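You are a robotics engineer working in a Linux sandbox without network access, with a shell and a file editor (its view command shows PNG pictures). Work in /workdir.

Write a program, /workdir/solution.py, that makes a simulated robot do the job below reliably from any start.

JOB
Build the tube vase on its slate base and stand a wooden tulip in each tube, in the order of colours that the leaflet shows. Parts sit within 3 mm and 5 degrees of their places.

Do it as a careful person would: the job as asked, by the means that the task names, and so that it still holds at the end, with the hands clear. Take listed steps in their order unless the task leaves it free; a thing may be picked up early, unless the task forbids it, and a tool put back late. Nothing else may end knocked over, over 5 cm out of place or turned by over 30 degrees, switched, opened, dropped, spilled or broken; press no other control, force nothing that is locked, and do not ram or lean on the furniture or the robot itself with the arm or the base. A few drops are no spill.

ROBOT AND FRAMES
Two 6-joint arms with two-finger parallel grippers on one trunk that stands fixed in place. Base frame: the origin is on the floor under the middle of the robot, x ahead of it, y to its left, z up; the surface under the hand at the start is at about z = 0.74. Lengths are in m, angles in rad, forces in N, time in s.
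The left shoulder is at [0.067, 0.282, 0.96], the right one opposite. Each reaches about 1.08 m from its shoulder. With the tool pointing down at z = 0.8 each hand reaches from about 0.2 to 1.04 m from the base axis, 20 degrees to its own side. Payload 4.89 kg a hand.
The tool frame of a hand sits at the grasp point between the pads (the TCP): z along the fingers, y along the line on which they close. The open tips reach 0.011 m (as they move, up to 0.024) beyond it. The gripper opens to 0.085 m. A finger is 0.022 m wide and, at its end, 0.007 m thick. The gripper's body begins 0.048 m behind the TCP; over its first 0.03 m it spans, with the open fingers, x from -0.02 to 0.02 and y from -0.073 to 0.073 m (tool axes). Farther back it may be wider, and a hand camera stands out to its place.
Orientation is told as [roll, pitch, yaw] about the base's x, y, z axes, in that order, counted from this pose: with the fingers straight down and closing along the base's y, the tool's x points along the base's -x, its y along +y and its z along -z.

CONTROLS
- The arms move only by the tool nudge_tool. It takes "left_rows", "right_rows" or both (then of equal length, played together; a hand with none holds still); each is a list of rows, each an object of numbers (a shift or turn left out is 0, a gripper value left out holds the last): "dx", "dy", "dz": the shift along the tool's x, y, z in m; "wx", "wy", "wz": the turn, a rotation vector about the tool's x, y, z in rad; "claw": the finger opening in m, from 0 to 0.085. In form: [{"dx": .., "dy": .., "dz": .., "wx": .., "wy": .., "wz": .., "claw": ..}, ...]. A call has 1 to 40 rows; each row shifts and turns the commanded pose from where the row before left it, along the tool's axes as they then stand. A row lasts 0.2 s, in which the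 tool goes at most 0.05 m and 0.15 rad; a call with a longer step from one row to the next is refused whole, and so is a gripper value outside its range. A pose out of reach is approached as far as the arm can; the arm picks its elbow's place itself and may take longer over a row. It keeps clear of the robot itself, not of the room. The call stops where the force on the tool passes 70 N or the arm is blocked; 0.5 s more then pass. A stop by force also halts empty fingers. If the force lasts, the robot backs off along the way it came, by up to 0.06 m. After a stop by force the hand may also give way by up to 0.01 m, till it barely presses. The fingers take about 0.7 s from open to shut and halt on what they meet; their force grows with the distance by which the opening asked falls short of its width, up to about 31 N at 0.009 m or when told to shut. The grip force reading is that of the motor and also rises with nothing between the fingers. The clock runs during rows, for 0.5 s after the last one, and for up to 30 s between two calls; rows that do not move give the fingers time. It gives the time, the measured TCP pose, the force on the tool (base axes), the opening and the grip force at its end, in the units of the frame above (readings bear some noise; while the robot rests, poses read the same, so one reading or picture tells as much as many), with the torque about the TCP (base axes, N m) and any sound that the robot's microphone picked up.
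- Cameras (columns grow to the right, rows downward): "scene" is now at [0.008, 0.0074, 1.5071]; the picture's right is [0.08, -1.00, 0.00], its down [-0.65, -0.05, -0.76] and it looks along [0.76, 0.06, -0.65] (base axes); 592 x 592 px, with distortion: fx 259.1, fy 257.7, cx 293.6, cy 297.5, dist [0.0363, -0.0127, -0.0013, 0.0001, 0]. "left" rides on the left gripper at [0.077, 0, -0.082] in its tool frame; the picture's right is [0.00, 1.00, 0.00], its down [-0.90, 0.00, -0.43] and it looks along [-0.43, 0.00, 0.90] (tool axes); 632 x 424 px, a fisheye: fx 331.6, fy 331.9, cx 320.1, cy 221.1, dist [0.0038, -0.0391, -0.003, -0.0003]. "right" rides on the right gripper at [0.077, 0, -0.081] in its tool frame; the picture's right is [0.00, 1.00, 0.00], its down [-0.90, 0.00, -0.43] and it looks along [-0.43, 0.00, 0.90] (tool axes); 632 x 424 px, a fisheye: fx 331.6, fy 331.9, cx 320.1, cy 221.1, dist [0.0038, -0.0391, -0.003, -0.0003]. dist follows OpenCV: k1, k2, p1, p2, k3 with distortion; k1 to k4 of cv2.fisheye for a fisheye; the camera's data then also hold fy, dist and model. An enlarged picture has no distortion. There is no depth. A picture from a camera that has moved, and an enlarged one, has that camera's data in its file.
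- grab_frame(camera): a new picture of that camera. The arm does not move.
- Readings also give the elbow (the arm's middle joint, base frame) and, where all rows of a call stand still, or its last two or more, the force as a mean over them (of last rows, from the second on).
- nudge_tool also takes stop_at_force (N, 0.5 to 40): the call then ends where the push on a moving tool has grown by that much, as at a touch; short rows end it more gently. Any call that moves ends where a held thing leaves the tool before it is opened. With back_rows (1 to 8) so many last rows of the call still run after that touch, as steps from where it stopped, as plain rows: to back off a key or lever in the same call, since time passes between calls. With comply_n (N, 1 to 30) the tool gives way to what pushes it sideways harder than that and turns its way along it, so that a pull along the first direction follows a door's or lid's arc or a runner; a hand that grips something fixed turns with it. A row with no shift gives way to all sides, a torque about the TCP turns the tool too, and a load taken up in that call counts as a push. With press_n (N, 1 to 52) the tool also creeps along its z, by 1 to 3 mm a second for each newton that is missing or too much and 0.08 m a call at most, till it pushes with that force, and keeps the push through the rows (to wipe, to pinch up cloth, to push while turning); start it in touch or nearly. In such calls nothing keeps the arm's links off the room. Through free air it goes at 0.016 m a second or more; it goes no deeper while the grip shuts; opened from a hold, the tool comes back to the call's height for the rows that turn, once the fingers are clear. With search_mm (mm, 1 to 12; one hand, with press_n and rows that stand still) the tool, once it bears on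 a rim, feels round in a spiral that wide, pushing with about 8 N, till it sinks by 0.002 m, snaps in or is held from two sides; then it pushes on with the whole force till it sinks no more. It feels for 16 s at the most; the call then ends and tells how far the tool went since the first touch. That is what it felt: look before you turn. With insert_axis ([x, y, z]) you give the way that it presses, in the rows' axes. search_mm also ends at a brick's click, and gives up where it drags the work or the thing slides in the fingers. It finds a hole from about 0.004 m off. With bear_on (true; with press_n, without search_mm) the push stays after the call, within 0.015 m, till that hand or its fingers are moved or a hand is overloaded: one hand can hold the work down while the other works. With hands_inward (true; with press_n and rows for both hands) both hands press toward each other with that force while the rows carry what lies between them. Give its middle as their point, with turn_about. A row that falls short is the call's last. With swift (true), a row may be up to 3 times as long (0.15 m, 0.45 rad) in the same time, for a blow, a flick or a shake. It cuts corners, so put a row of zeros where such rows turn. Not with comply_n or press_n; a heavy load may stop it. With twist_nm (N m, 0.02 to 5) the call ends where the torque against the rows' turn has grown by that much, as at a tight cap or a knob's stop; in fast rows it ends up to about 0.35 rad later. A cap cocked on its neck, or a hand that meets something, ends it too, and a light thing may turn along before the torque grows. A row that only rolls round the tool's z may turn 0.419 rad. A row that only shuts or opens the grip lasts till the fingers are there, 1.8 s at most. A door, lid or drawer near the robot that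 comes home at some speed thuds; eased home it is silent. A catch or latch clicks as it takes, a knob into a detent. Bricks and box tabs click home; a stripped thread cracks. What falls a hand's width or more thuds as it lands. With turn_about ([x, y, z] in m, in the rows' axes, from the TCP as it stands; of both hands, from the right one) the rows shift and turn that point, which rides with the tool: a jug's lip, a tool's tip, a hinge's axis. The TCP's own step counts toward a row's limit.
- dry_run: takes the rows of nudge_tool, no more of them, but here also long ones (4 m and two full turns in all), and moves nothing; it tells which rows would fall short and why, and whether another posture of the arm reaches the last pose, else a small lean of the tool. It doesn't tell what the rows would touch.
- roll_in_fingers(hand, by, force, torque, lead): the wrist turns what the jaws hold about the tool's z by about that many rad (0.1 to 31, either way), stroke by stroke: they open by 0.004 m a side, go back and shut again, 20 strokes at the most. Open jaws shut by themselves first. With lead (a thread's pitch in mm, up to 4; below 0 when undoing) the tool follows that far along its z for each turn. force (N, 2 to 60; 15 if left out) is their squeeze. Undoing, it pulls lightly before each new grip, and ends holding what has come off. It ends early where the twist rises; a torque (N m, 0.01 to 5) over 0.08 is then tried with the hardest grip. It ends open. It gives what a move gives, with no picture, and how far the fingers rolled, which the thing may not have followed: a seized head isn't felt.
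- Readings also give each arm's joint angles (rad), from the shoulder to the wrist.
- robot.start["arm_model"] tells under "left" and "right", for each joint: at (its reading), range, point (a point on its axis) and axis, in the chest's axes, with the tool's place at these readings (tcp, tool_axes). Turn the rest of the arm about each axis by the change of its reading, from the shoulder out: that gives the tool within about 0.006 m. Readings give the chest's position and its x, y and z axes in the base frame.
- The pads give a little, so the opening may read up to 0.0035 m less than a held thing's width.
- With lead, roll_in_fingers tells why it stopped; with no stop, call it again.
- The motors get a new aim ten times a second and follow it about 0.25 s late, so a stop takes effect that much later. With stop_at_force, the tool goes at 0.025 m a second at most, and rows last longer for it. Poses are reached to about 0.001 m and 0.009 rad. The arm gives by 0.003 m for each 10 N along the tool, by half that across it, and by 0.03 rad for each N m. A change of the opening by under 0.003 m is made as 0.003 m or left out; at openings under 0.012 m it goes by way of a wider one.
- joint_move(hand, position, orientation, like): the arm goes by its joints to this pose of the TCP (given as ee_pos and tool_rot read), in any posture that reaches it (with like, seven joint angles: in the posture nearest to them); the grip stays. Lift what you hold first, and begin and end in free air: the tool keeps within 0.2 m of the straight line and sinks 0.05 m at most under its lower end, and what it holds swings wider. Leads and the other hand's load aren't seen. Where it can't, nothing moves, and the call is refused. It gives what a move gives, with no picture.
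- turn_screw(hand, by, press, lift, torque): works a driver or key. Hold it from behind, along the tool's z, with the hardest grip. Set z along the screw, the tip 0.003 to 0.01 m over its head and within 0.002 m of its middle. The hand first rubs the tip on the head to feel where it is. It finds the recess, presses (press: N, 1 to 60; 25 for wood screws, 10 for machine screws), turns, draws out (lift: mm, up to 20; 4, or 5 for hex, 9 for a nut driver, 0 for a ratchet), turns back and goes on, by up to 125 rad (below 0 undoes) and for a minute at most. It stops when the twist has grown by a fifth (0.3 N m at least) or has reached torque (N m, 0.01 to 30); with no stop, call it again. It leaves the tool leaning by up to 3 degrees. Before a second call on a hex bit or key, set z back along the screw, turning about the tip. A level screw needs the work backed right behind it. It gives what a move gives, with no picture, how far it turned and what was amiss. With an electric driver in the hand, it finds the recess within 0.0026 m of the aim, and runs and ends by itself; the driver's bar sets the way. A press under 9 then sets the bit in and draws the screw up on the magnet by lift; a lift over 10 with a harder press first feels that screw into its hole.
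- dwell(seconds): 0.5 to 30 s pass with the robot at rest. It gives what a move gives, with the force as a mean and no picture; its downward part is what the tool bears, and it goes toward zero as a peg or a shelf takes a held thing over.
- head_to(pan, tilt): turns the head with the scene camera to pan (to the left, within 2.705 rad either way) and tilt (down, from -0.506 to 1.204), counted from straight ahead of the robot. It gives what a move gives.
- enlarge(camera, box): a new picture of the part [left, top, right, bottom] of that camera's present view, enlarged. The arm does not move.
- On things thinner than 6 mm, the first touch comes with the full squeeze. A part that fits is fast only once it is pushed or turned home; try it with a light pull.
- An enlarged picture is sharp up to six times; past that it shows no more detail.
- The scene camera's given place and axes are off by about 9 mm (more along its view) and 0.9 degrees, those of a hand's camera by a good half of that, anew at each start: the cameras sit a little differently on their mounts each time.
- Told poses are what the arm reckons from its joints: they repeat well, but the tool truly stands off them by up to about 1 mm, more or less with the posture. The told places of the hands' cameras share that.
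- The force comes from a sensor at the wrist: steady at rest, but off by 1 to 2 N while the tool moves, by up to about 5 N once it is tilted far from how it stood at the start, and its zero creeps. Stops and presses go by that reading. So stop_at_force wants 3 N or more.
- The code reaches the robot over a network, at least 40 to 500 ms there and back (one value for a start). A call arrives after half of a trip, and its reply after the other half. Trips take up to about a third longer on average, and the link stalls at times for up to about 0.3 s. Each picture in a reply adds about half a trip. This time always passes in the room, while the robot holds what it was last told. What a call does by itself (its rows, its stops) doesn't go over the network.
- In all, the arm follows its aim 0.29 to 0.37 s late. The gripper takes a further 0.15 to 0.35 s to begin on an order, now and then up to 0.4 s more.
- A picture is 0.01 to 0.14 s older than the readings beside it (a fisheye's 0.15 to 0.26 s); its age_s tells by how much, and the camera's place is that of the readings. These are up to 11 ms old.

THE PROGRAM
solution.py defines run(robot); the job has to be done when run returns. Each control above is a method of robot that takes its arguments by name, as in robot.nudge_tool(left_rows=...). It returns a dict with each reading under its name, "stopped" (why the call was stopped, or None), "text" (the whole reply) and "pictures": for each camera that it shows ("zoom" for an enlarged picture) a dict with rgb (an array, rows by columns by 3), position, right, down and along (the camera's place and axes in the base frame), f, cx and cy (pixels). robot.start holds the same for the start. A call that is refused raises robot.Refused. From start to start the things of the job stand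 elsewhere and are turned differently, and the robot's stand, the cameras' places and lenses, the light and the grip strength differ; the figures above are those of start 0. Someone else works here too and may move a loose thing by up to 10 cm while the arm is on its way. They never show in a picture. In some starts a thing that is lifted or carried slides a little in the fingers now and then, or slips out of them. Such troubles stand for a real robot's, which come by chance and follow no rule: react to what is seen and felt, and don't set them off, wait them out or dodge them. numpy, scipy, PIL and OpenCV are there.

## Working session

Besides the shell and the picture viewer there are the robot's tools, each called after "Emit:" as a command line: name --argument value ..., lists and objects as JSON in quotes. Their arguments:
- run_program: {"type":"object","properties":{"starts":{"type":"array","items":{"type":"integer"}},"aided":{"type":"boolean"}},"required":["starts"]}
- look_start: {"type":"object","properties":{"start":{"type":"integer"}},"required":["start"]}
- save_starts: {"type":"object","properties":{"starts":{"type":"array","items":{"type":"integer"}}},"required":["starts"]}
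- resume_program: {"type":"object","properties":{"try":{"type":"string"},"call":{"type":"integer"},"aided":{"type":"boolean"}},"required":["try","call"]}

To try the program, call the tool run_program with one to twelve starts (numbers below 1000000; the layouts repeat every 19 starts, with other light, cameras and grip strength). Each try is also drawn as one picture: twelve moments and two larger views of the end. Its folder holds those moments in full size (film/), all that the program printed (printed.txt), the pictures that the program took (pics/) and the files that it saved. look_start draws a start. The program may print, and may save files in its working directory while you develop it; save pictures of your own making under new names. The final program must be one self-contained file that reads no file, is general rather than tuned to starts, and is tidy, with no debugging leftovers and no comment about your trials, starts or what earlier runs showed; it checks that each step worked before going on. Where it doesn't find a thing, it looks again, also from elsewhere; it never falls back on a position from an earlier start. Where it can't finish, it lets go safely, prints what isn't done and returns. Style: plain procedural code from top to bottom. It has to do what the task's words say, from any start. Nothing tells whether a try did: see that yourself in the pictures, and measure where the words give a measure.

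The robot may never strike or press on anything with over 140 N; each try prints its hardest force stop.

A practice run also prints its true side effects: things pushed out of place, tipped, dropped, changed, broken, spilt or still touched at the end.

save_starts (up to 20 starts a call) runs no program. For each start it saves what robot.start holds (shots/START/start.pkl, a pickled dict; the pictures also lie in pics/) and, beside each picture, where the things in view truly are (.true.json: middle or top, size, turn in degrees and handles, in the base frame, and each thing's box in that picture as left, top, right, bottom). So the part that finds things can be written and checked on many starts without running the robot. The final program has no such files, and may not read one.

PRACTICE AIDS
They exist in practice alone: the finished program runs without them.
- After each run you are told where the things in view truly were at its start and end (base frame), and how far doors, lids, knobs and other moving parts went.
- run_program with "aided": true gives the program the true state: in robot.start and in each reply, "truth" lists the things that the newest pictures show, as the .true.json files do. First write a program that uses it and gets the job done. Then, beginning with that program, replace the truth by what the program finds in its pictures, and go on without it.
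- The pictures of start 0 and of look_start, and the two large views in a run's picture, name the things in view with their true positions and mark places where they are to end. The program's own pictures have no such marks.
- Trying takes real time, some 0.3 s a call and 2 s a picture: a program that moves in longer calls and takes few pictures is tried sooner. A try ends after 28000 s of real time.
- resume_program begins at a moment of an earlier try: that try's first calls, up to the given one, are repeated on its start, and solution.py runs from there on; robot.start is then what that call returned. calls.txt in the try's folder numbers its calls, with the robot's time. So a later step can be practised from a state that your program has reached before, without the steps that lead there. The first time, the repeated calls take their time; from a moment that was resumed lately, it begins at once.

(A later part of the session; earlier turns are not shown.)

```bash
cd /workdir; cat src/10_head.py src/20_shapes.py src/50_survey.py src/55_finders.py
```

```text
"""Builds the tube vase on its slate base and stands a tulip in each tube.

Poses are 4 x 4 matrices in the robot's base frame, lengths are in metres. Every part is
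found by matching the edges of its shape to enlarged pictures; every move is checked against
the arm's reach and against the parts found so far.
"""
import itertools

import cv2
import numpy as np
from scipy.optimize import least_squares, linear_sum_assignment
from scipy.spatial.transform import Rotation

HANDS = ("left", "right")
CAMERAS = ("scene", *HANDS)
OTHER = {"left": "right", "right": "left"}
SIDE = {"left": 1.0, "right": -1.0}
DOWN = np.diag([-1.0, 1.0, -1.0, 1.0])      # the tool's axes with the fingers straight down

state = {}      # the robot, its last readings, and all that is known of cameras and things


class Trouble(Exception):
    """A step did not work; the text says what was seen or felt."""


class Impasse(Exception):
    """The job cannot go on; the text says why."""


# ---------------------------------------------------------------------------------------------
# Frames
# ---------------------------------------------------------------------------------------------

def shift(x=0.0, y=0.0, z=0.0):
    pose = np.eye(4)
    pose[:3, 3] = x, y, z
    return pose


def turn(x=0.0, y=0.0, z=0.0):
    """The turn by the rotation vector (x, y, z)."""
    pose = np.eye(4)
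    pose[:3, :3] = cv2.Rodrigues(np.array([x, y, z], float))[0]
    return pose


def step_of(twist):
    return shift(*twist[:3]) @ turn(*twist[3:])


def twist_of(pose):
    return np.r_[pose[:3, 3], Rotation.from_matrix(pose[:3, :3]).as_rotvec()]


def inverse(pose):
    return np.linalg.inv(pose)


def apply(pose, points):
    return np.asarray(points) @ pose[:3, :3].T + pose[:3, 3]


def unit(vectors):
    return vectors / (np.linalg.norm(vectors, axis=-1, keepdims=True) + 1e-12)


def yaw_of(pose):
    return np.arctan2(pose[1, 0], pose[0, 0])


def apart(first, second):
    return np.linalg.norm(first[:3, 3] - second[:3, 3])


def leaning(heading, lean, spin=0.0):
    """Tool axes that point `lean` off straight down toward `heading`, spun about the fingers."""
    return turn(z=heading) @ turn(y=-lean) @ turn(z=spin - heading) @ DOWN


# ---------------------------------------------------------------------------------------------
# The parts of the kit
#
# "edges" holds points on a part's edges with their directions. "boxes" holds its bulk, each as
# middle, half sizes and the radius by which it is rounded in plan. A round part has a "profile"
# of (radius, z) pairs, because its outline depends on where it is seen from.
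# ---------------------------------------------------------------------------------------------

HOLES = 0.048 * np.arange(2, -3, -1)        # along slate and rails, from left to right
SLOT = 0.134                                # from the middle to each slot
SLATE_HEIGHT, RAIL_HEIGHT, BLOCK_HEIGHT = 0.024, 0.012, 0.032
TENON, LOWER_STEP, UPPER_STEP, UPRIGHT_TOP = 0.013, 0.036, 0.096, 0.114
TUBE_RADIUS, BORE, TUBE_LENGTH, TUBE_FLOOR, SOCKET_DEPTH = 0.012, 0.01, 0.138, 0.003, 0.006
STEM_RADIUS, LEAF_FOOT, HEAD_RADIUS, HEAD_MIDDLE = 0.0035, 0.146, 0.0152, 0.224
HEAD = ((0.006, 0.2015), (0.0095, 0.204), (0.0122, 0.209), (0.0142, 0.216), (HEAD_RADIUS, HEAD_MIDDLE), (0.0145, 0.233), (0.013, 0.241))
DRAWN = 0.06                                # how far a tulip is drawn out of its tube to see how its stem hangs
LEAFLET_LEAN, STRIP, DOT_PITCH = 0.5, (0.151, 0.064), 0.014


def line(start, end, spacing=0.003, trim=0.002):
    start, end = np.array(start, float), np.array(end, float)
    length = np.linalg.norm(end - start)
    along = np.linspace(trim, length - trim, max(2, int(length / spacing)))
    direction = np.tile((end - start) / length, (len(along), 1))
    return np.hstack([start + along[:, None] * direction, direction])


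def ring(x, y, z, radius, count=24):
    cos, sin = np.cos(np.arange(count) * 2 * np.pi / count), np.sin(np.arange(count) * 2 * np.pi / count)
    return np.c_[x + radius * cos, y + radius * sin, np.full(count, z), -sin, cos, np.zeros(count)]


def oblong(x, y, z, width, length, spacing=0.003, trim=0.002):
    corners = [(x + a * width / 2, y + b * length / 2, z) for a, b in ((-1, -1), (1, -1), (1, 1), (-1, 1))]
    return np.vstack([line(corners[i - 1], corners[i], spacing, trim) for i in range(4)])


def plate_shape(width, length, height, marks):
    """A flat part, long along y, with its origin in the middle of its underside."""
    rims = [oblong(0, 0, z, width, length, 0.004, 0.004) for z in (0.0, height)]
    return {"edges": np.vstack(rims + marks), "height": height,
            "boxes": np.array([[0, 0, height / 2, width / 2, length / 2, height / 2, 0]])}


def pierced_shape(width, length, height, slot_width):
    holes = [ring(0, y, height, 0.013) for y in HOLES]
    slots = [oblong(0, y, height, slot_width + 0.0015, 0.0135) for y in (-SLOT, SLOT)]
    return plate_shape(width, length, height, holes + slots)


def upright_shape():
    """The stepped board, wide along x, with its origin in the middle of its lowest shoulder."""
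    edges, boxes = [], []
    for half, low, high, cut in ((0.019, -TENON, 0.0, 0.003), (0.029, 0.0, LOWER_STEP, 0.0),
                                 (0.019, LOWER_STEP, UPPER_STEP, 0.002), (0.010, UPPER_STEP, UPRIGHT_TOP, 0.003)):
        boxes.append([0, 0, (low + high) / 2, half, 0.006, (high - low) / 2, 0])
        bottom, top = (low + cut, high) if low < 0 else (low, high - cut)
        for x, y in itertools.product((-half, half), (-0.006, 0.006)):
            edges.append(line((x, y, bottom), (x, y, top), 0.002, 0.001))
    for inner, outer, z in ((0.0, 0.017, -TENON), (0.02, 0.029, 0.0), (0.02, 0.029, LOWER_STEP),
                            (0.011, 0.018, UPPER_STEP), (0.0, 0.0085, UPRIGHT_TOP)):
        half = 0.006 if 0 <= z <= LOWER_STEP else 0.005
        for side in (-1, 1):
            edges.append(line((side * outer, -half, z), (side * outer, half, z), 0.0015, 0.001))
            edges += [line((side * inner, y, z), (side * outer, y, z), 0.0015, 0.001) for y in (-half, half)]
    return {"edges": np.vstack(edges), "boxes": np.array(boxes)}


def on_leaflet(right, up):
    """A place on the printed sheet, in the frame of the leaflet's foot."""
    return np.array([up * np.sin(LEAFLET_LEAN), -right, up * np.cos(LEAFLET_LEAN)])


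def leaflet_shape():
    """The sheet's rim, the grid of its eight panels, and the strip that shows the vase from above."""
    ends = [((-0.21, up), (0.21, up)) for up in (0.0, 0.297)] + [((right, 0.0), (right, 0.297)) for right in (-0.21, 0.21)]
    ends += [((-0.2, up), (0.2, up)) for up in (0.139, 0.268)] + [((right, 0.008), (right, 0.268)) for right in (-0.1, 0.0, 0.1)]
    edges = [line(on_leaflet(*a), on_leaflet(*b), 0.008) for a, b in ends]
    strip = [on_leaflet(STRIP[0] + a * 0.0455, STRIP[1] + b * 0.013) for a, b in ((-1, -1), (1, -1), (1, 1), (-1, 1))]
    edges += [line(strip[i - 1], strip[i], 0.002) for i in range(4)]
    boxes = [[*on_leaflet(0, up) + (0.03, 0, 0), 0.042, 0.21, 0.019, 0] for up in np.arange(0.02, 0.29, 0.037)]
    return {"edges": np.vstack(edges), "boxes": np.array(boxes), "clear": True}


BLOCK_HOLES = [(0.041, y) for y in HOLES]
BLOCK_SLOTS = [(-0.032, 0.06), (-0.032, -0.02)]

SHAPES = {
    "slate": pierced_shape(0.09, 0.312, SLATE_HEIGHT, 0.04),
    "wide rail": pierced_shape(0.056, 0.308, RAIL_HEIGHT, 0.038),
    "narrow rail": pierced_shape(0.042, 0.308, RAIL_HEIGHT, 0.02),
    "block": plate_shape(0.136, 0.24, BLOCK_HEIGHT, [ring(x, y, BLOCK_HEIGHT, 0.013) for x, y in BLOCK_HOLES]),
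    "upright": upright_shape(),
    "leaflet": leaflet_shape(),
    "tube": {"edges": np.vstack([ring(0, 0, z, radius, 36) for radius, z in
                                 ((0.0113, 0.001), (BORE, TUBE_FLOOR), (BORE, TUBE_LENGTH), (TUBE_RADIUS, TUBE_LENGTH))]),
             "profile": [((TUBE_RADIUS, 0.003), (TUBE_RADIUS, TUBE_LENGTH), 0.005), ((BORE, 0.005), (BORE, TUBE_LENGTH), 0.012)],
             "boxes": np.array([[0, 0, TUBE_LENGTH / 2, 0, 0, TUBE_LENGTH / 2, TUBE_RADIUS]]), "clear": True},
    "tulip": {"edges": ring(0, 0, 0.0005, STEM_RADIUS - 0.0003, 16),
              "profile": [((STEM_RADIUS, 0.002), (STEM_RADIUS, 0.2), 0.004), *((low, high, 0.0012) for low, high in zip(HEAD, HEAD[1:]))],
              "boxes": np.array([[0, 0, 0.1, 0, 0, 0.1, STEM_RADIUS], [0, 0, 0.225, 0, 0, 0.024, 0.016]])},
    "stem": {"edges": np.zeros((0, 6)), "profile": [((0.004, TUBE_LENGTH - DRAWN + 0.007), (0.004, 0.196), 0.001)],
             "boxes": np.array([[0, 0, 0.14, 0, 0, 0.056, 0.004]])},
    "rest": {"boxes": np.array([[0, 0, 0.004, 0.112, 0.127, 0.004, 0], [-0.076, 0, 0.016, 0.005, 0.127, 0.016, 0],
                                [0.098, 0, 0.011, 0.005, 0.127, 0.011, 0]])},
}


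# ---------------------------------------------------------------------------------------------
# Finding the flat parts and calibrating the cameras on them
# ---------------------------------------------------------------------------------------------

FLAT = ("wide rail", "narrow rail", "slate", "block")


def pose_of(name):
    return state["things"][name]["pose"]


def kind_of(name):
    return state["things"][name]["kind"]


def note(name, kind, pose):
    state["things"][name] = {"kind": kind, "pose": pose}


def lose(name, kind, pose):
    """Notes that a thing has to be sought, and where it was last."""
    note(name, kind, None)
    state["last seen"][name] = pose


def boxes_of(names):
    return [box for name in names if pose_of(name) is not None
            for box in placed_boxes(kind_of(name), pose_of(name))]


def all_but(*names):
    """The boxes of all other things that one cannot see through."""
    return boxes_of(name for name, thing in state["things"].items()
                    if name not in names and not SHAPES[thing["kind"]].get("clear") and thing["kind"] != "rest")


def begin(robot):
    start = robot.start
    state.clear()
    state.update({"robot": robot, "readings": start, "table": 0.74, "things": {}, "keep over": 0.16, "far bound": 0.0,
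                  "held": {hand: None for hand in HANDS}, "backdrop": [], "places": {}, "last seen": {},
                  "taken from": {}, "tried": [], "knocked": False, "colours": {}, "off centre": {}, "lens": dict(start["pictures"]),
                  "correction": {camera: np.eye(4) for camera in CAMERAS}})
    state["aim"] = {hand: tool_pose(hand) for hand in HANDS}
    state["mount"] = {hand: inverse(tool_pose(hand)) @ told_pose(start["pictures"][hand]) for hand in HANDS}
    state["shoulder"] = {hand: np.add(start["chest position"], start["arm_model"][hand]["point"][0]) for hand in HANDS}
    arm = arm_balls("left", tool_pose("left")[None])[0][0]
    state["left bound"] = max(state["shoulder"]["left"][1] + 0.13, (arm[:, 1] + arm[:, 3]).max() + 0.01)


def turn_head(pan, tilt):
    state["robot"].head_to(pan=pan, tilt=tilt)
    state["lens"]["scene"] = state["robot"].grab_frame(camera="scene")["pictures"]["scene"]


def fit_alone(picture, kind, guess, cover):
    """Fits a flat part to one picture whose camera is not calibrated yet, and so may be nearer or farther."""
    toward = unit(camera_pose(picture)[:3, 3] - guess[:3, 3])
    trials = [shift(*step * toward) @ guess for step in np.arange(-0.032, 0.033, 0.008)]
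    trials = [search([picture], kind, trial, trial, (0.008, 0.008, 0, 0, 0, 0.035), 0.0015, cover) for trial in trials]
    pose = trials[np.argmax(likeness(picture, kind, guess, np.array(trials), 0.0015, cover))]
    return refine([picture], kind, pose, pose, np.array([0.02, 0.02, 0.02, 0.015, 0.02, 0.1]), cover)


def find_flat_parts():
    """A first, rough look for the slate, the rails and the block, by the scene camera and else by a hand's."""
    looks = [("scene", 0.0, 0.45), ("scene", -0.2, 0.35), ("scene", 0.15, 0.35), ("right", -0.15, 0.35), ("left", 0.1, 0.35)]
    for camera, aside, width in looks:
        place = np.array([0.75, aside - 0.05, state["table"]])
        if camera != "scene":
            view(camera, place, 0.45, lean=0.3)
        picture = photograph(camera, patch(place, width * 0.7, width, 0.0))
        if camera != "scene":
            park(camera)
        while missing := [kind for kind in FLAT if kind not in state["things"]]:
            poses = [scan(picture, kind, place, 0.42, np.radians(np.arange(-90, 270 if kind == "block" else 90, 2)), all_but()) for kind in missing]
            shares = [fit_alone(picture, kind, pose, all_but())[1] for kind, pose in zip(missing, poses)]
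            log('flat', missing, shares)
            best = np.argmax(shares)
            if shares[best] < 0.42:
                break
            note(missing[best], missing[best], poses[best])
        else:
            return
    raise Impasse("not found: " + ", ".join(missing))


def sightings_in(picture, rough):
    """The flat parts as this one picture shows them: name, pose before the camera, and weights for its error."""
    found = []
    for name in FLAT:
        pose = pose_of(name)
        if in_view(picture, to_pixels(picture, corners_of(name, pose))).mean() < 0.7:
            continue
        if rough:
            guess = scan(picture, name, pose[:3, 3], 0.07, yaw_of(pose) + np.radians(np.arange(-6, 7, 2)))
            pose, share, information = fit_alone(picture, name, guess, ())
        else:
            pose, share, information = refine([picture], name, pose, pose, np.array([3, 3, 3, 2, 4, 10]) / 1000, all_but(name))
        if share > 0.45:
            error = inverse(information + np.eye(6)) + np.diag([0.0004] * 3 + [0.0015] * 3) ** 2
            found.append((picture, name, inverse(camera_pose(picture)) @ pose, np.linalg.cholesky(inverse(error)).T))
    return found


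def calibrate(sightings):
    """Solves for how each camera sits on its mount, for the table's height and for the flat parts' poses."""
    cameras = list(state["correction"])

    def unpack(values):
        corrections = {camera: step_of(values[6 * i:6 * i + 6]) for i, camera in enumerate(cameras)}
        poses = {name: shift(x, y, values[18]) @ turn(z=yaw) for name, (x, y, yaw) in zip(FLAT, values[19:].reshape(-1, 3))}
        return corrections, poses

    def misfits(values):
        corrections, poses = unpack(values)
        errors = [weights @ twist_of(inverse(picture["told"] @ corrections[picture["camera"]] @ seen) @ poses[name])
                  for picture, name, seen, weights in sightings]
        usual = np.r_[[0.015] * 3, [0.025] * 3, ([0.008] * 3 + [0.015] * 3) * 2]
        return np.r_[np.ravel(errors), values[:18] / usual, (values[18] - 0.74) / 0.002]

    values = np.concatenate([twist_of(state["correction"][camera]) for camera in cameras] + [[state["table"]]]
                            + [[*pose_of(name)[:2, 3], yaw_of(pose_of(name))] for name in FLAT])
    for loss in ("soft_l1", "cauchy"):
        values = least_squares(misfits, values, loss=loss, f_scale=2.0, x_scale=0.001).x
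    state["correction"], poses = unpack(values)
    state["table"] = values[18]
    for name in FLAT:
        note(name, name, poses[name])
    return np.abs(misfits(values)[:6 * len(sightings)]).reshape(-1, 6).max(axis=1) < 6


def calibration_views(hand):
    """Pictures of the rails and the slate with the wrist turned and leant in different ways."""
    pictures, inward = [], -SIDE[hand] * np.pi / 2
    for distance, heading, lean, spin in ((0.34, 0.0, 0.1, 0.0), (0.3, 0.0, 0.0, inward), (0.36, inward, 0.5, inward),
                                          (0.36, inward, 0.45, -inward), (0.3, 0.0, 0.0, -inward), (0.38, 0.0, 0.6, 0.0)):
        middle = np.mean([pose_of(name)[:3, 3] for name in ("slate", "narrow rail")], axis=0)
        if view(hand, middle, distance, heading, lean, spin):
            near = [name for name in FLAT[:3] if np.linalg.norm(pose_of(name)[:3, 3] - middle) < 0.2]
            pictures.append(photograph(hand, np.vstack([corners_of(name, pose_of(name), 0.015) for name in near])))
    return pictures
# ---------------------------------------------------------------------------------------------
# Finding the tubes, the uprights, the tulips and the order of the colours
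# ---------------------------------------------------------------------------------------------

STANDING = np.array([0.01, 0.01, 0.0004, 0.002, 0.002, 0.1])
LYING = np.array([0.002, 0.01, 0.001, 0.0, 0.003, 0.1])


def patch(middle, depth, width, height):
    """The corners of a box that stands on `middle` and reaches this far ahead, aside and up."""
    return np.array([np.add(middle, (x, y, z)) for x in (-depth, depth) for y in (-width, width) for z in (0, height)])


def glassiness(picture, poses, known):
    """For tubes in these poses: how much greener they are than their ground, and how much of them is in view."""
    tint = np.log((picture["image"][..., 1] + 12) / (picture["image"][..., 0] + 12))
    free = np.ones_like(tint)
    for pose in known:
        outline = to_pixels(picture, apply(pose, SHAPES["tube"]["edges"][:, :3] * (1.15, 1.15, 1)))
        cv2.fillConvexPoly(free, cv2.convexHull(np.clip(outline, -9999, 9999).astype(np.int32)), 0)
    axis = poses[:, None, :3, 3] + np.linspace(0.008, TUBE_LENGTH - 0.008, 10)[:, None] * poses[:, None, :3, 2]
    aside = np.cross(unit(axis - camera_pose(picture)[:3, 3]), poses[:, None, :3, 2])
    values = [sample(tint, to_pixels(picture, axis + offset * unit(aside))) for offset in (-0.018, -0.006, 0.006, 0.018)]
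    contrast = np.minimum(values[1] - values[0], values[2] - values[3]) + 0.5 * (values[1] + values[2] - values[0] - values[3])
    pixels = to_pixels(picture, axis)
    seen = in_view(picture, pixels, 20) * sample(free, pixels) * np.minimum(1, (aside ** 2).sum(axis=2) / 0.35)
    return (np.clip(contrast / 0.2, -0.5, 1) * (np.abs(contrast) < 1) * seen).mean(axis=1), seen.mean(axis=1)


def close_ups(kind, pose, cameras, margin=0.015):
    return [photograph(camera, corners_of(kind, pose, margin)) for camera in cameras]


def find_tubes(pictures, middle, radius, count, known=()):
    """Up to `count` poses of tubes that stand on the table round a place, other than the known ones."""
    offsets = np.arange(-radius, radius, 0.004)
    feet = np.array([shift(middle[0] + x, middle[1] + y, state["table"]) for x in offsets for y in offsets])
    found, cover, cameras = [], all_but(), sorted({picture["camera"] for picture in pictures})
    for _ in range(count + 8):
        scores, shares = np.sum([glassiness(picture, feet, [*known, *found]) for picture in pictures], axis=0)
        scores /= shares + 0.3
        guess, score = feet[scores.argmax()], scores.max()
        if score < 0.2 or len(found) == count:
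            break
        closer = close_ups("tube", guess, cameras, 0.025)
        pose = search(closer, "tube", guess, guess, (0.016, 0.016, 0, 0, 0, 0), 0.001, cover)
        pose, share, _ = refine(closer, "tube", pose, pose, STANDING * (1, 1, 1, 1, 1, 0), cover)
        log('tube', pose[:2, 3], score, share)
        distinct = all(apart(pose, other) > 0.024 for other in [*known, *found])
        if share > 0.5 and distinct and is_there(closer, "tube", pose, cover, new=True):
            found.append(shift(*pose[:2, 3], state["table"]))
        feet = feet[(scores > min(0.1, np.median(scores))) & (np.linalg.norm(feet[:, :3, 3] - guess[:3, 3], axis=1) > 0.02)]
    return found


def find_upright(pictures, name, guess, reach):
    """The pose of a standing upright near the guess, or None."""
    cover = all_but(name)
    pose = search(pictures, "upright", guess, guess, (reach, reach, 0, 0, 0, 0.1), 0.001, cover)
    pose, share, _ = refine(pictures, "upright", pose, pose, np.array([0.01, 0.01, 0.001, 0.01, 0.005, 0.05]), cover)
    log('upright', pose[:3, 3], twist_of(pose)[3:], share)
    return pose if share > 0.6 else None


def hue_of(colour):
    """A colour as a point in the colour wheel, with the camera's flattening of bright tones undone."""
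    hue, saturation, _ = cv2.cvtColor(np.float32([[colour / (262 - colour)]]), cv2.COLOR_RGB2HSV)[0, 0]
    return saturation * np.array([np.cos(np.radians(hue)), np.sin(np.radians(hue))])


def flower_colour(pictures, pose):
    """The colour of a tulip's head where it is darkest, because sunlight washes the colours out."""
    points = apply(pose, np.vstack([ring(0, 0, z, radius)[:, :3] for z in np.arange(0.214, 0.234, 0.002) for radius in (0.006, 0.0115)]))
    colours = np.vstack([sample(picture["image"], to_pixels(picture, points)) for picture in pictures])
    return np.median(colours[np.argsort(colours.sum(axis=1))[:len(colours) // 4]], axis=0)


def lying(foot, heading):
    """The pose of a round part that lies level, with its x upward."""
    return shift(*foot) @ turn(z=heading) @ turn(y=np.pi / 2) @ turn(z=np.pi)


def find_tulips(pictures, middle, radius, height):
    """The poses of the tulips that lie at this height round a place."""
    views = [top_view(picture, middle, height, radius, 0.002) for picture in pictures]
    green, points = np.mean([greenness(image) * inside for image, inside, _ in views], axis=0).astype(np.float32), views[0][2]
    centre, tracks = (len(green) - 1) / 2, []
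    for heading in np.arange(-90, 90, 1.5):
        to_image = cv2.getRotationMatrix2D((centre, centre), heading, 1)
        ridge = cv2.blur(cv2.warpAffine(green, to_image, green.shape, flags=cv2.INTER_LINEAR | cv2.WARP_INVERSE_MAP), (3, 80))
        ridge -= np.maximum(np.roll(ridge, 6, axis=1), np.roll(ridge, -6, axis=1))
        tracks.append(cv2.warpAffine(ridge, to_image, green.shape))
    headings, scores = np.radians(np.argmax(tracks, axis=0) * 1.5 - 90), np.max(tracks, axis=0)
    found = []
    while scores.max() > 0.4:
        at = np.unravel_index(scores.argmax(), scores.shape)
        way = np.array([np.cos(headings[at]), np.sin(headings[at]), 0])
        scores[(np.abs((points - points[at]) @ np.cross((0, 0, 1), way)) < 0.02) & (np.abs((points - points[at]) @ way) < 0.2)] = 0
        track = points[at] + np.arange(-0.2, 0.2, 0.001)[:, None] * way
        profile = sum(greenness(sample(picture["image"], to_pixels(picture, track))) for picture in pictures)
        pivot = shift(*track[np.convolve(profile, np.ones(200), "same").argmax()]) @ turn(z=headings[at])
        fits = []
        for guess in (pivot @ lying((-0.1, 0, 0), 0), pivot @ lying((0.1, 0, 0), np.pi)):
            pose = search(pictures, "tulip", guess, pivot, (0.01, 0.005, 0, 0, 0, 0.05), 0.001)
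            fits.append(refine(pictures, "tulip", pose, pivot, LYING, reaches=(0.0013, 0.001, 0.001)))
        matches = [sum(likeness(picture, "tulip", fit[0], fit[0][None], 0.001)[0] for picture in pictures) for fit in fits]
        pose, share, _ = fits[np.argmax(matches)]
        log('tulip', apply(pose, (0, 0, 0.1245)), pose[:3, 2], [fit[1] for fit in fits], matches)
        if share > 0.3 and is_there(pictures, "tulip", pose, ()):
            found.append(pose)
    return found


def find_leaflet(picture, middle):
    guess = shift(*middle)
    pose = search([picture], "leaflet", guess, guess, (0.1, 0.14, 0, 0, 0, 0.14), 0.003)
    slack = np.array([0.02, 0.02, 0.002, 0.005, 0.02, 0.1])
    pose, share, _ = refine([picture], "leaflet", pose, pose, slack, reaches=(0.006, 0.003, 0.002, 0.001))
    log('leaflet', pose[:3, 3], twist_of(pose)[3:], share)
    return pose if share > 0.25 else None


def read_strip(camera, leaflet):
    """The colours of the five flowers in the leaflet's view from above, from left to right. None if unclear."""
    picture = photograph(camera, apply(leaflet, around(on_leaflet(*STRIP), 0.075)))
    pose, share, _ = refine([picture], "leaflet", leaflet, leaflet, np.array([0.005, 0.005, 0.005, 0.003, 0.003, 0.003]))
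    colours = []
    for place in range(-2, 3):
        dot = [on_leaflet(STRIP[0] + place * DOT_PITCH + a, STRIP[1] + b) for a, b in ring(0, 0, 0, 0.002, 12)[:, :2]]
        colours.append(np.median(sample(picture["image"], to_pixels(picture, apply(pose, dot))), axis=0))
    log('strip', share, np.round(colours))
    return colours if share > 0.6 else None
```

```bash
cd /workdir; cat src/57_seek.py src/80_run.py
```

```text
# ---------------------------------------------------------------------------------------------
# Seeking a part that has been moved or has fallen
# ---------------------------------------------------------------------------------------------

SLENDER = ("upright", "tube", "tulip")      # the parts that are long along their own z


# What pictures show at the least of a thing that is really there: the agreement of the edges at its low end,
# along its middle and at its high end, and its tint. Any one set will do; glare can take a tube's tint away.
EVIDENCE = {"slate": [(0.07, 0.07, 0.07)], "vase": [(0.05, 0.04, 0.05), (None, 0.15, 0.15), (0.15, 0.15, None)],
            "upright": [(0.06, 0.13, 0.03)], "wide rail": [(0.12, 0.12, 0.12)], "narrow rail": [(0.12, 0.12, 0.12)],
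            "tube": [(0.02, 0.025, 0.02, 0.14), (0.05, 0.1, 0.1, None)],
            "tulip": [(-0.1, 0.06, 0.04, 0.16), (-0.1, 0.02, 0.15, 0.6)]}


def long_axis(kind):
    return 2 if kind in SLENDER else 1


def tints_of(picture, kind, pose, cover):
    """How green a tube, or a tulip's stem, looks in this pose, at as many places as are in view."""
    if kind == "tulip":
        return list(stem_tints(picture, pose, pose[None], cover, 0.003)[0])
    score, share = glassiness(picture, pose[None], [])
    return [score[0] / max(share[0], 0.1)] * int(20 * share[0])


def is_there(pictures, kind, pose, cover, new=False):
    """True if the pictures show a thing in this pose. Its ends count for themselves, as the rest looks the same if it shifts.
    A tube that is new at this place needs more proof, because any long straight edge looks a little like one."""
    ends, found = corners_of(kind, np.eye(4))[:, long_axis(kind)], [[], [], [], []]
    for picture in pictures:
        points, directions = visible_edges(picture, kind, pose, cover)
        if len(points) >= 10:
            sections = np.digitize((apply(inverse(pose), points)[:, long_axis(kind)] - ends.min()) / np.ptp(ends), (0.18, 0.8))
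            for section, value in zip(sections, agreement(picture, points, directions, np.eye(4)[None], 0.001)[0]):
                found[section].append(value)
        if kind in ("tube", "tulip"):
            found[3] += tints_of(picture, kind, pose, cover)
    margins = [[np.mean(values) - least for values, least in zip(found, needs) if least is not None and len(values) >= 15]
               for needs in EVIDENCE[kind]]
    log('   there', kind, max(min(m, default=-1) for m in margins), [round(np.mean(v), 2) if v else 0 for v in found], [len(v) for v in found])
    return any(min(some, default=0) > (0.035 if new and kind == "tube" else 0.0) for some in margins)


def middle_of(kind, pose):
    corners = corners_of(kind, np.eye(4))
    return apply(pose, (corners.min(axis=0) + corners.max(axis=0)) / 2)


def rests_of(kind, every=None):
    """The ways in which a part can rest on a level top, with its middle over the origin: all that look
    different, or else one for every so many degrees."""
    standing, fallen = np.eye(4), turn(x=np.pi / 2)
    ways = {"upright": ((standing, 180, 8), (fallen, 360, 5)), "tube": ((standing, 1, 1), (fallen, 180, 5)),
            "tulip": ((turn(x=1.515), 360, 3),)}.get(kind, ((standing, 180, 2.5),))
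    return [turn(z=np.radians(yaw - 90)) @ shift(*-middle_of(kind, axes)[:2], -corners_of(kind, axes)[:, 2].min()) @ axes
            for axes, span, step in ways for yaw in (np.arange(0, 360, every) if every else np.arange(0, span, step))]


def unexplained(picture):
    """A copy of the picture in which the edges of the known things do not count."""
    weight = np.ones(picture["image"].shape[:2], np.float32)
    for name in state["things"]:
        if pose_of(name) is not None and name != "rest":
            points, _ = visible_edges(picture, kind_of(name), pose_of(name), all_but(name))
            distances = np.linalg.norm(points - camera_pose(picture)[:3, 3], axis=1)
            for pixel, distance in zip(to_pixels(picture, points), distances):
                cv2.circle(weight, np.round(pixel).astype(int), int(np.ceil(0.0022 * picture["f"] / distance)), 0, -1)
    return {**{key: value for key, value in picture.items() if isinstance(key, str)}, "weight": weight}


def resemblance(picture, kind, guess, poses, tolerance, cover=()):
    """The likeness of the edges, and for a tube also that of its tint."""
    scores = likeness(picture, kind, guess, poses, tolerance, cover)
    if kind == "tube":
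        scores += 0.25 * glassiness(picture, poses, [pose_of(name) for name in TUBES if pose_of(name) is not None])[0]
    return scores


def best_of(kind, scored, count):
    """The best few of these (score, pose) pairs that are not nearly the same."""
    kept = []
    for _, pose in sorted(scored, key=lambda pair: -pair[0]):
        if all(np.linalg.norm(middle_of(kind, pose) - middle_of(kind, other)) > 0.015 or abs(pose[:3, 2] @ other[:3, 2]) < 0.95 for other in kept):
            kept.append(pose)
    return kept[:count]


def leads_in(picture, kind, place, radius):
    """The likeliest resting poses of a part round a place, going by this picture alone."""
    scored, bare = [], {**picture, "cover": []}
    for rest in rests_of(kind):
        guess = shift(*place) @ rest
        poses = poses_round(kind, guess, shift(*place), (radius, radius, 0, 0, 0, 0), 0.003)
        scores = resemblance(bare, kind, guess, poses, 0.003)
        scored.append((scores.max(), poses[scores.argmax()]))
    return best_of(kind, scored, 3)


def fit_freely(pictures, kind, pose):
    """Fits a pose that may be a little off in any way. Gives how like the part it looks, and the pose."""
    cover, pivot = all_but(), pose @ shift(*middle_of(kind, np.eye(4)))
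    spin = 0.0 if "profile" in SHAPES[kind] else 1.0
    ranges = (0.003, 0.003, 0.005, 0.04, 0.04, 0.2 * spin) if kind in SLENDER else (0.003, 0.005, 0.003, 0.02, 0.1, 0.02)
    pose = search(pictures, kind, pose, pivot, ranges, 0.0015, cover)
    pose, _, _ = refine(pictures, kind, pose, pivot, np.array([0.005, 0.005, 0.005, 0.05, 0.05, 0.1 * spin]), cover)
    return np.mean([resemblance(picture, kind, pose, pose[None], 0.001, cover)[0] for picture in pictures]), pose


def follow_lead(pictures, eye, kind, lead):
    """Settles a lead by all pictures: the part may lie higher, and lean, in ways that look the same from that eye."""
    ray = unit(eye - middle_of(kind, lead))
    lead, across = shift(*0.02 * ray) @ lead, unit(np.cross(ray, lead[:3, long_axis(kind)]))
    pivot = shift(*middle_of(kind, lead))
    pivot[:3, :3] = np.c_[np.cross(across, ray), across, ray]
    ranges = (0.011, 0.005, 0.045, 0.0 if "profile" in SHAPES[kind] else 0.2, 0.6 if kind in SLENDER else 0.25, 0.05)
    return fit_freely(pictures, kind, search(pictures, kind, lead, pivot, ranges, 0.003, all_but()))


def follow_drop(pictures, kind, last):
    """Looks for a part that has come nearly straight down from where it was last."""
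    drop = max(0.0, corners_of(kind, last)[:, 2].min() - state["table"])
    guess = shift(z=-drop / 2) @ last
    ranges = (0.01, 0.01, drop / 2 + 0.005, 0.15, 0.15, 0.0)
    return fit_freely(pictures, kind, search(pictures, kind, guess, shift(*middle_of(kind, guess)), ranges, 0.003, all_but()))


def free_hand_for(place):
    """The empty hand whose shoulder is nearer to a place."""
    return min(HANDS, key=lambda hand: (state["held"][hand] is not None, np.linalg.norm(state["shoulder"][hand] - place)))


def turned_over(kind, pose):
    middle = middle_of(kind, np.eye(4))
    return pose @ shift(*middle) @ turn(x=np.pi) @ shift(*-middle)


def examine(kind, pose, last):
    """Looks at a supposed part from near by and from several sides. Gives its pose, or None if it is not there."""
    middle, hand = middle_of(kind, pose), free_hand_for(pose[:3, 3])
    pictures = close_ups(kind, pose, ("scene", OTHER[hand]), 0.025)
    for lean in (0.1, 0.55):
        view(hand, middle, 0.28, -SIDE[hand] * np.pi / 2, lean)
        pictures += close_ups(kind, pose, [hand], 0.025)
    park(hand)
    score, pose = fit_freely([unexplained(picture) for picture in pictures], kind, pose)
    if kind == "tube" and pose[2, 2] < 0.7:
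        ends = [fit_freely(pictures[2:], kind, end) for end in (pose, turned_over(kind, pose))]
        log('ends', [(end[0], apart(end[1], last)) for end in ends])
        pose = max(ends, key=lambda end: end[0] - 0.2 * apart(end[1], last))[1]
    pose, _, _ = refine(pictures, kind, pose, pose, np.array([0.001, 0.001, 0.001, 0.005, 0.005, 0.005]), all_but())
    log('examined', kind, middle_of(kind, pose), pose[:3, 2], score, truth_error(kind, pose))
    sunken = (apply(pose, part_balls(kind)[:, :3])[:, 2] - part_balls(kind)[:, 3]).min() < state["table"] - 0.008
    return pose if score > 0.1 and not sunken and is_there(pictures, kind, pose, all_but(), new=True) else None


def seek(kind, last):
    """The pose of a lost part, sought round where it was last and then farther off. None if it is nowhere."""
    for ahead, aside in ((0, 0), (0, 0), (-1, 0), (1, 0), (0, -1), (0, 1), (-1, -1), (-1, 1), (1, -1), (1, 1)):
        x, y, _ = middle_of(kind, last) + (0.2 * ahead, 0.26 * aside, 0)
        place = np.array([np.clip(x, 0.6, 1.0), np.clip(y, -0.55, 0.42), state["table"] + 0.01])
        hand, region = free_hand_for(place), patch(place, 0.2, 0.2, 0.1)
        pictures = [photograph(camera, region) for camera in ("scene", OTHER[hand])]
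        view(hand, place, 0.42, lean=0.2)
        pictures = [unexplained(picture) for picture in (*pictures, photograph(hand, region))]
        park(hand)
        scored = [follow_drop(pictures, kind, last)]
        scored += [follow_lead(pictures, camera_pose(picture)[:3, 3], kind, lead)
                   for picture in pictures for lead in leads_in(picture, kind, place, 0.16)]
        log('leads', kind, [(round(score, 2), truth_error(kind, pose)) for score, pose in sorted(scored, key=lambda pair: -pair[0])])
        for pose in best_of(kind, [pair for pair in scored if pair[0] > 0.12], 2):
            pose = examine(kind, pose, last)
            if pose is not None:
                return pose
    return None
# ---------------------------------------------------------------------------------------------
# The steps, and going on after one went wrong
# ---------------------------------------------------------------------------------------------

# The leaflet's steps: what they are called, the kind of part, and its place in the slate's frame.
ORDINALS = ("first", "second", "third", "fourth", "fifth")
STEPS = ([(f"the {side} upright", "upright", shift(0, SIDE[side] * SLOT, SLATE_HEIGHT)) for side in HANDS]
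         + [("the wide rail", "wide rail", shift(z=SLATE_HEIGHT + LOWER_STEP)),
            ("the narrow rail", "narrow rail", shift(z=SLATE_HEIGHT + UPPER_STEP))]
         + [(f"the {ordinal} tube from the left", "tube", shift(0, y, SLATE_HEIGHT - SOCKET_DEPTH))
            for ordinal, y in zip(ORDINALS, HOLES)]
         + [(f"the {ordinal} tulip from the right", "tulip", shift(0, y, SLATE_HEIGHT - SOCKET_DEPTH + TUBE_FLOOR))
            for ordinal, y in zip(ORDINALS, HOLES[::-1])])


def open_steps():
    return [step for step in STEPS if not any(np.allclose(step[2], place) for place in state["places"].values())]


def colour_gaps(name):
    """How unlike each of the leaflet's five colours a tulip is."""
    return np.array([np.linalg.norm(hue_of(dot) - hue_of(state["colours"][name])) for dot in state["wanted"]])


def hole_of(place):
    return np.abs(HOLES - place[1, 3]).argmin()


def share_out(names, places):
    """These tulips in the order in which their colours best match the leaflet's for these places."""
    unlike = [[colour_gaps(name)[hole_of(place)] ** 2 for name in names] for place in places]
    return [names[index] for index in linear_sum_assignment(unlike)[1]]


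def parts_for(kind, place):
    """The loose parts that may go to a place."""
    names = [name for name in state["things"] if kind_of(name) == kind and name not in state["places"]]
    if kind != "tulip":
        return names
    places = [other for _, other_kind, other in open_steps() if other_kind == kind]
    return [name for name, other in zip(share_out(names, places), places) if hole_of(other) == hole_of(place)]


def check_colours():
    """The loose tulips must have the colours that are still wanted; if they seem not to, they are all sought anew."""
    pairs = [(parts_for(kind, place)[0], place) for _, kind, place in open_steps() if kind == "tulip"]
    log('colours', [colour_gaps(name)[hole_of(place)] - colour_gaps(name).min() for name, place in pairs])
    if any(colour_gaps(name)[hole_of(place)] > colour_gaps(name).min() + 0.25 for name, place in pairs):
        for name, _ in pairs:
            lose(name, "tulip", pose_of(name))
        raise Trouble("the tulips' colours, as seen so far, are not those of the leaflet")


def plan_put_down(hand):
    """The stops on the way to a resting place from which the held part can be taken again, and the way down there.
    At worst, it goes straight down."""
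    name, start = state["held"][hand][0], state["aim"][hand]
    kind, drop = kind_of(name), shift(z=state["table"] - corners_of(kind_of(name), held_pose(hand))[:, 2].min())
    seat = seat_of(next(place for _, other, place in open_steps() if other == kind))
    plans = [(2, [start], drop @ held_pose(hand), drop @ start, drop @ start, start)]
    for rest, touch, last, stand_off in ways_to_rest(hand):
        stops = next(filter(None, (route(hand, raised(touch, height)) for height in (CARRY, 0.08, 0.12, 0.18))), None)
        if stops is not None:
            note(name, kind, rest)
            plans.append((best_plan([name], seat) is None, stops, rest, touch, last, stand_off))
            note(name, kind, None)
        if plans[-1][0] == 0:
            break
    log('put down', name, [(p[0], middle_of(kind, p[2]), p[2][:3, 2], lean_and_spin(p[3]), lean_and_spin(p[4])) for p in [min(plans, key=lambda plan: plan[0])]])
    return min(plans, key=lambda plan: plan[0])[1:]


def still_holds(hand):
    """True if the hand holds a part. One that has left the fingers is noted as lost."""
    if state["held"][hand]:
        name = state["held"][hand][0]
        set_fingers(hand, 0.0)
        if finger_gap(hand) < 0.003:
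            lose(name, kind_of(name), held_pose(hand))
            state["held"][hand] = None
    return state["held"][hand] is not None


def put_down(hand):
    """Puts the held part down. The hand creeps all the way, since the part may hang otherwise than it seems to,
    and looks at it again if it meets something too early."""
    name = state["held"][hand][0]
    for attempt in range(4):
        if attempt and not still_holds(hand):
            raise Trouble(f"the {name} has slipped out of the fingers")
        if attempt:
            lift_clear(hand)
            find_hold(hand)
        stops, rest, touch, last, stand_off = plan_put_down(hand)
        heights = (*np.arange(stops[-1][2, 3] - touch[2, 3], 0.007, -0.004), *np.arange(0.006, -0.003, -0.001))
        if feel(hand, way_through([state["aim"][hand], *stops], 0.005), 10):
            feel(hand, [raised(touch, height) for height in heights], 7)
        log('touch', (tool_pose(hand) - touch)[:3, 3] * 1000, state["readings"][hand + "_wrist_force"])
        if apart(tool_pose(hand), touch) < 0.012:
            if apart(touch, last) > 0.001:
                feel(hand, way_through([state["aim"][hand], last], 0.003), 7)
            break
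    log('put', (tool_pose(hand) - last)[:3, 3] * 1000, state["readings"][hand + "_wrist_force"])
    set_fingers(hand, finger_gap(hand) + 2 * ROOM[kind_of(name)])
    state["held"][hand] = None
    note(name, kind_of(name), rest)
    move(hand, [raised(state["aim"][hand], CLEAR), state["aim"][hand] @ inverse(last) @ stand_off], pace=0.4)


def clear_hands():
    """Lets things come to rest, notes what has left the fingers, puts down what has not, and parks both hands."""
    state["readings"] = state["robot"].dwell(seconds=1.5)
    for hand in HANDS:
        state["aim"][hand] = tool_pose(hand)
        if still_holds(hand) or finger_gap(hand) < 0.08:
            lift_clear(hand)
    for hand in sorted(HANDS, key=lambda hand: state["held"][hand] is not None):
        if state["held"][hand]:
            put_down(hand)
        park(hand)


def check_seats():
    """Looks at the seats that were filled last, down to a part that is there, and at the next for parts that slid in."""
    borne = None
    for name, place in reversed(list(state["places"].items())):
        if borne in (None, kind_of(name)):
            if is_seated(name, place):
                borne = kind_of(name)
            else:
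                del state["places"][name]
                lose(name, kind_of(name), seat_of(place))
    set_slate(pose_of("slate"))
    for _, kind, place in open_steps():
        for name in [name for name in parts_for(kind, place) if pose_of(name) is None or apart(pose_of(name), seat_of(place)) < 0.02][:1]:
            if is_seated(name, place):
                set_seated(name, place)


def note_seated():
    """Counts the parts as seated that have been found down on a seat of theirs."""
    for _, kind, place in open_steps():
        room = 0.008 if kind == "tulip" else 0.004
        for name in parts_for(kind, place):
            off = inverse(seat_of(place)) @ pose_of(name)
            if abs(off[2, 3]) < room and np.hypot(*off[:2, 3]) < 2 * room and off[2, 2] > 0.99:
                log('found seated', name)
                state["last seen"][name] = pose_of(name)
                set_seated(name, place)


def add_part(kind, place):
    """Brings a part to its place, or first to where it can be taken better."""
    if kind == "tulip":
        check_colours()
    names = parts_for(kind, place)
    plan = best_plan(names, seat_of(place))
    if plan is not None:
        pick(*plan)
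        return assemble(plan[1], place)
    plan = best_rescue(names)
    if plan is None:
        for name in names:
            lose(name, kind, pose_of(name))
        raise Trouble(f"no hand can take a {kind} where it seems to lie")
    name, hand = plan[:2]
    pick(*plan)
    put_down(hand)
    park(hand)
    lose(name, kind, pose_of(name))
    find_lost()


def build():
    """Does the steps in their order. After trouble, and at the end, it looks how things stand."""
    unsure = False
    for _ in range(len(STEPS) + 16):
        try:
            if unsure or not open_steps():
                clear_hands()
                check_vase()
                check_seats()
                take_stock()
                note_seated()
                centre_tulips()
                unsure = False
                if not open_steps():
                    break
            snapshot()  # dev
            add_part(*open_steps()[0][1:])
            centre_tulips()
        except (Trouble, state["robot"].Refused) as trouble:
            log('TROUBLE', str(trouble))
            print(f"Trouble: {trouble}.")
            unsure = True
    clear_hands()


def run(robot):
    try:
        if resumed(robot): set_slate(pose_of("slate")); return build()  # dev
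        begin(robot)
        survey()
        build()
    except (Trouble, Impasse, robot.Refused) as trouble:
        print(f"Stopped: {trouble}.")
    undone = [title for title, _, _ in open_steps()]
    standing = [name for name in TULIPS if name in state["places"]]
    if not undone and share_out(standing, [state["places"][name] for name in standing]) != standing:
        undone.append("the order of the colours")
    undone += [f"the foot of {name} in the middle of its tube" for name in standing if name in state["off centre"]]
    print("Not done: " + ", ".join(undone) + "." if undone else "The vase is built and the tulips stand in the leaflet's order.")
```

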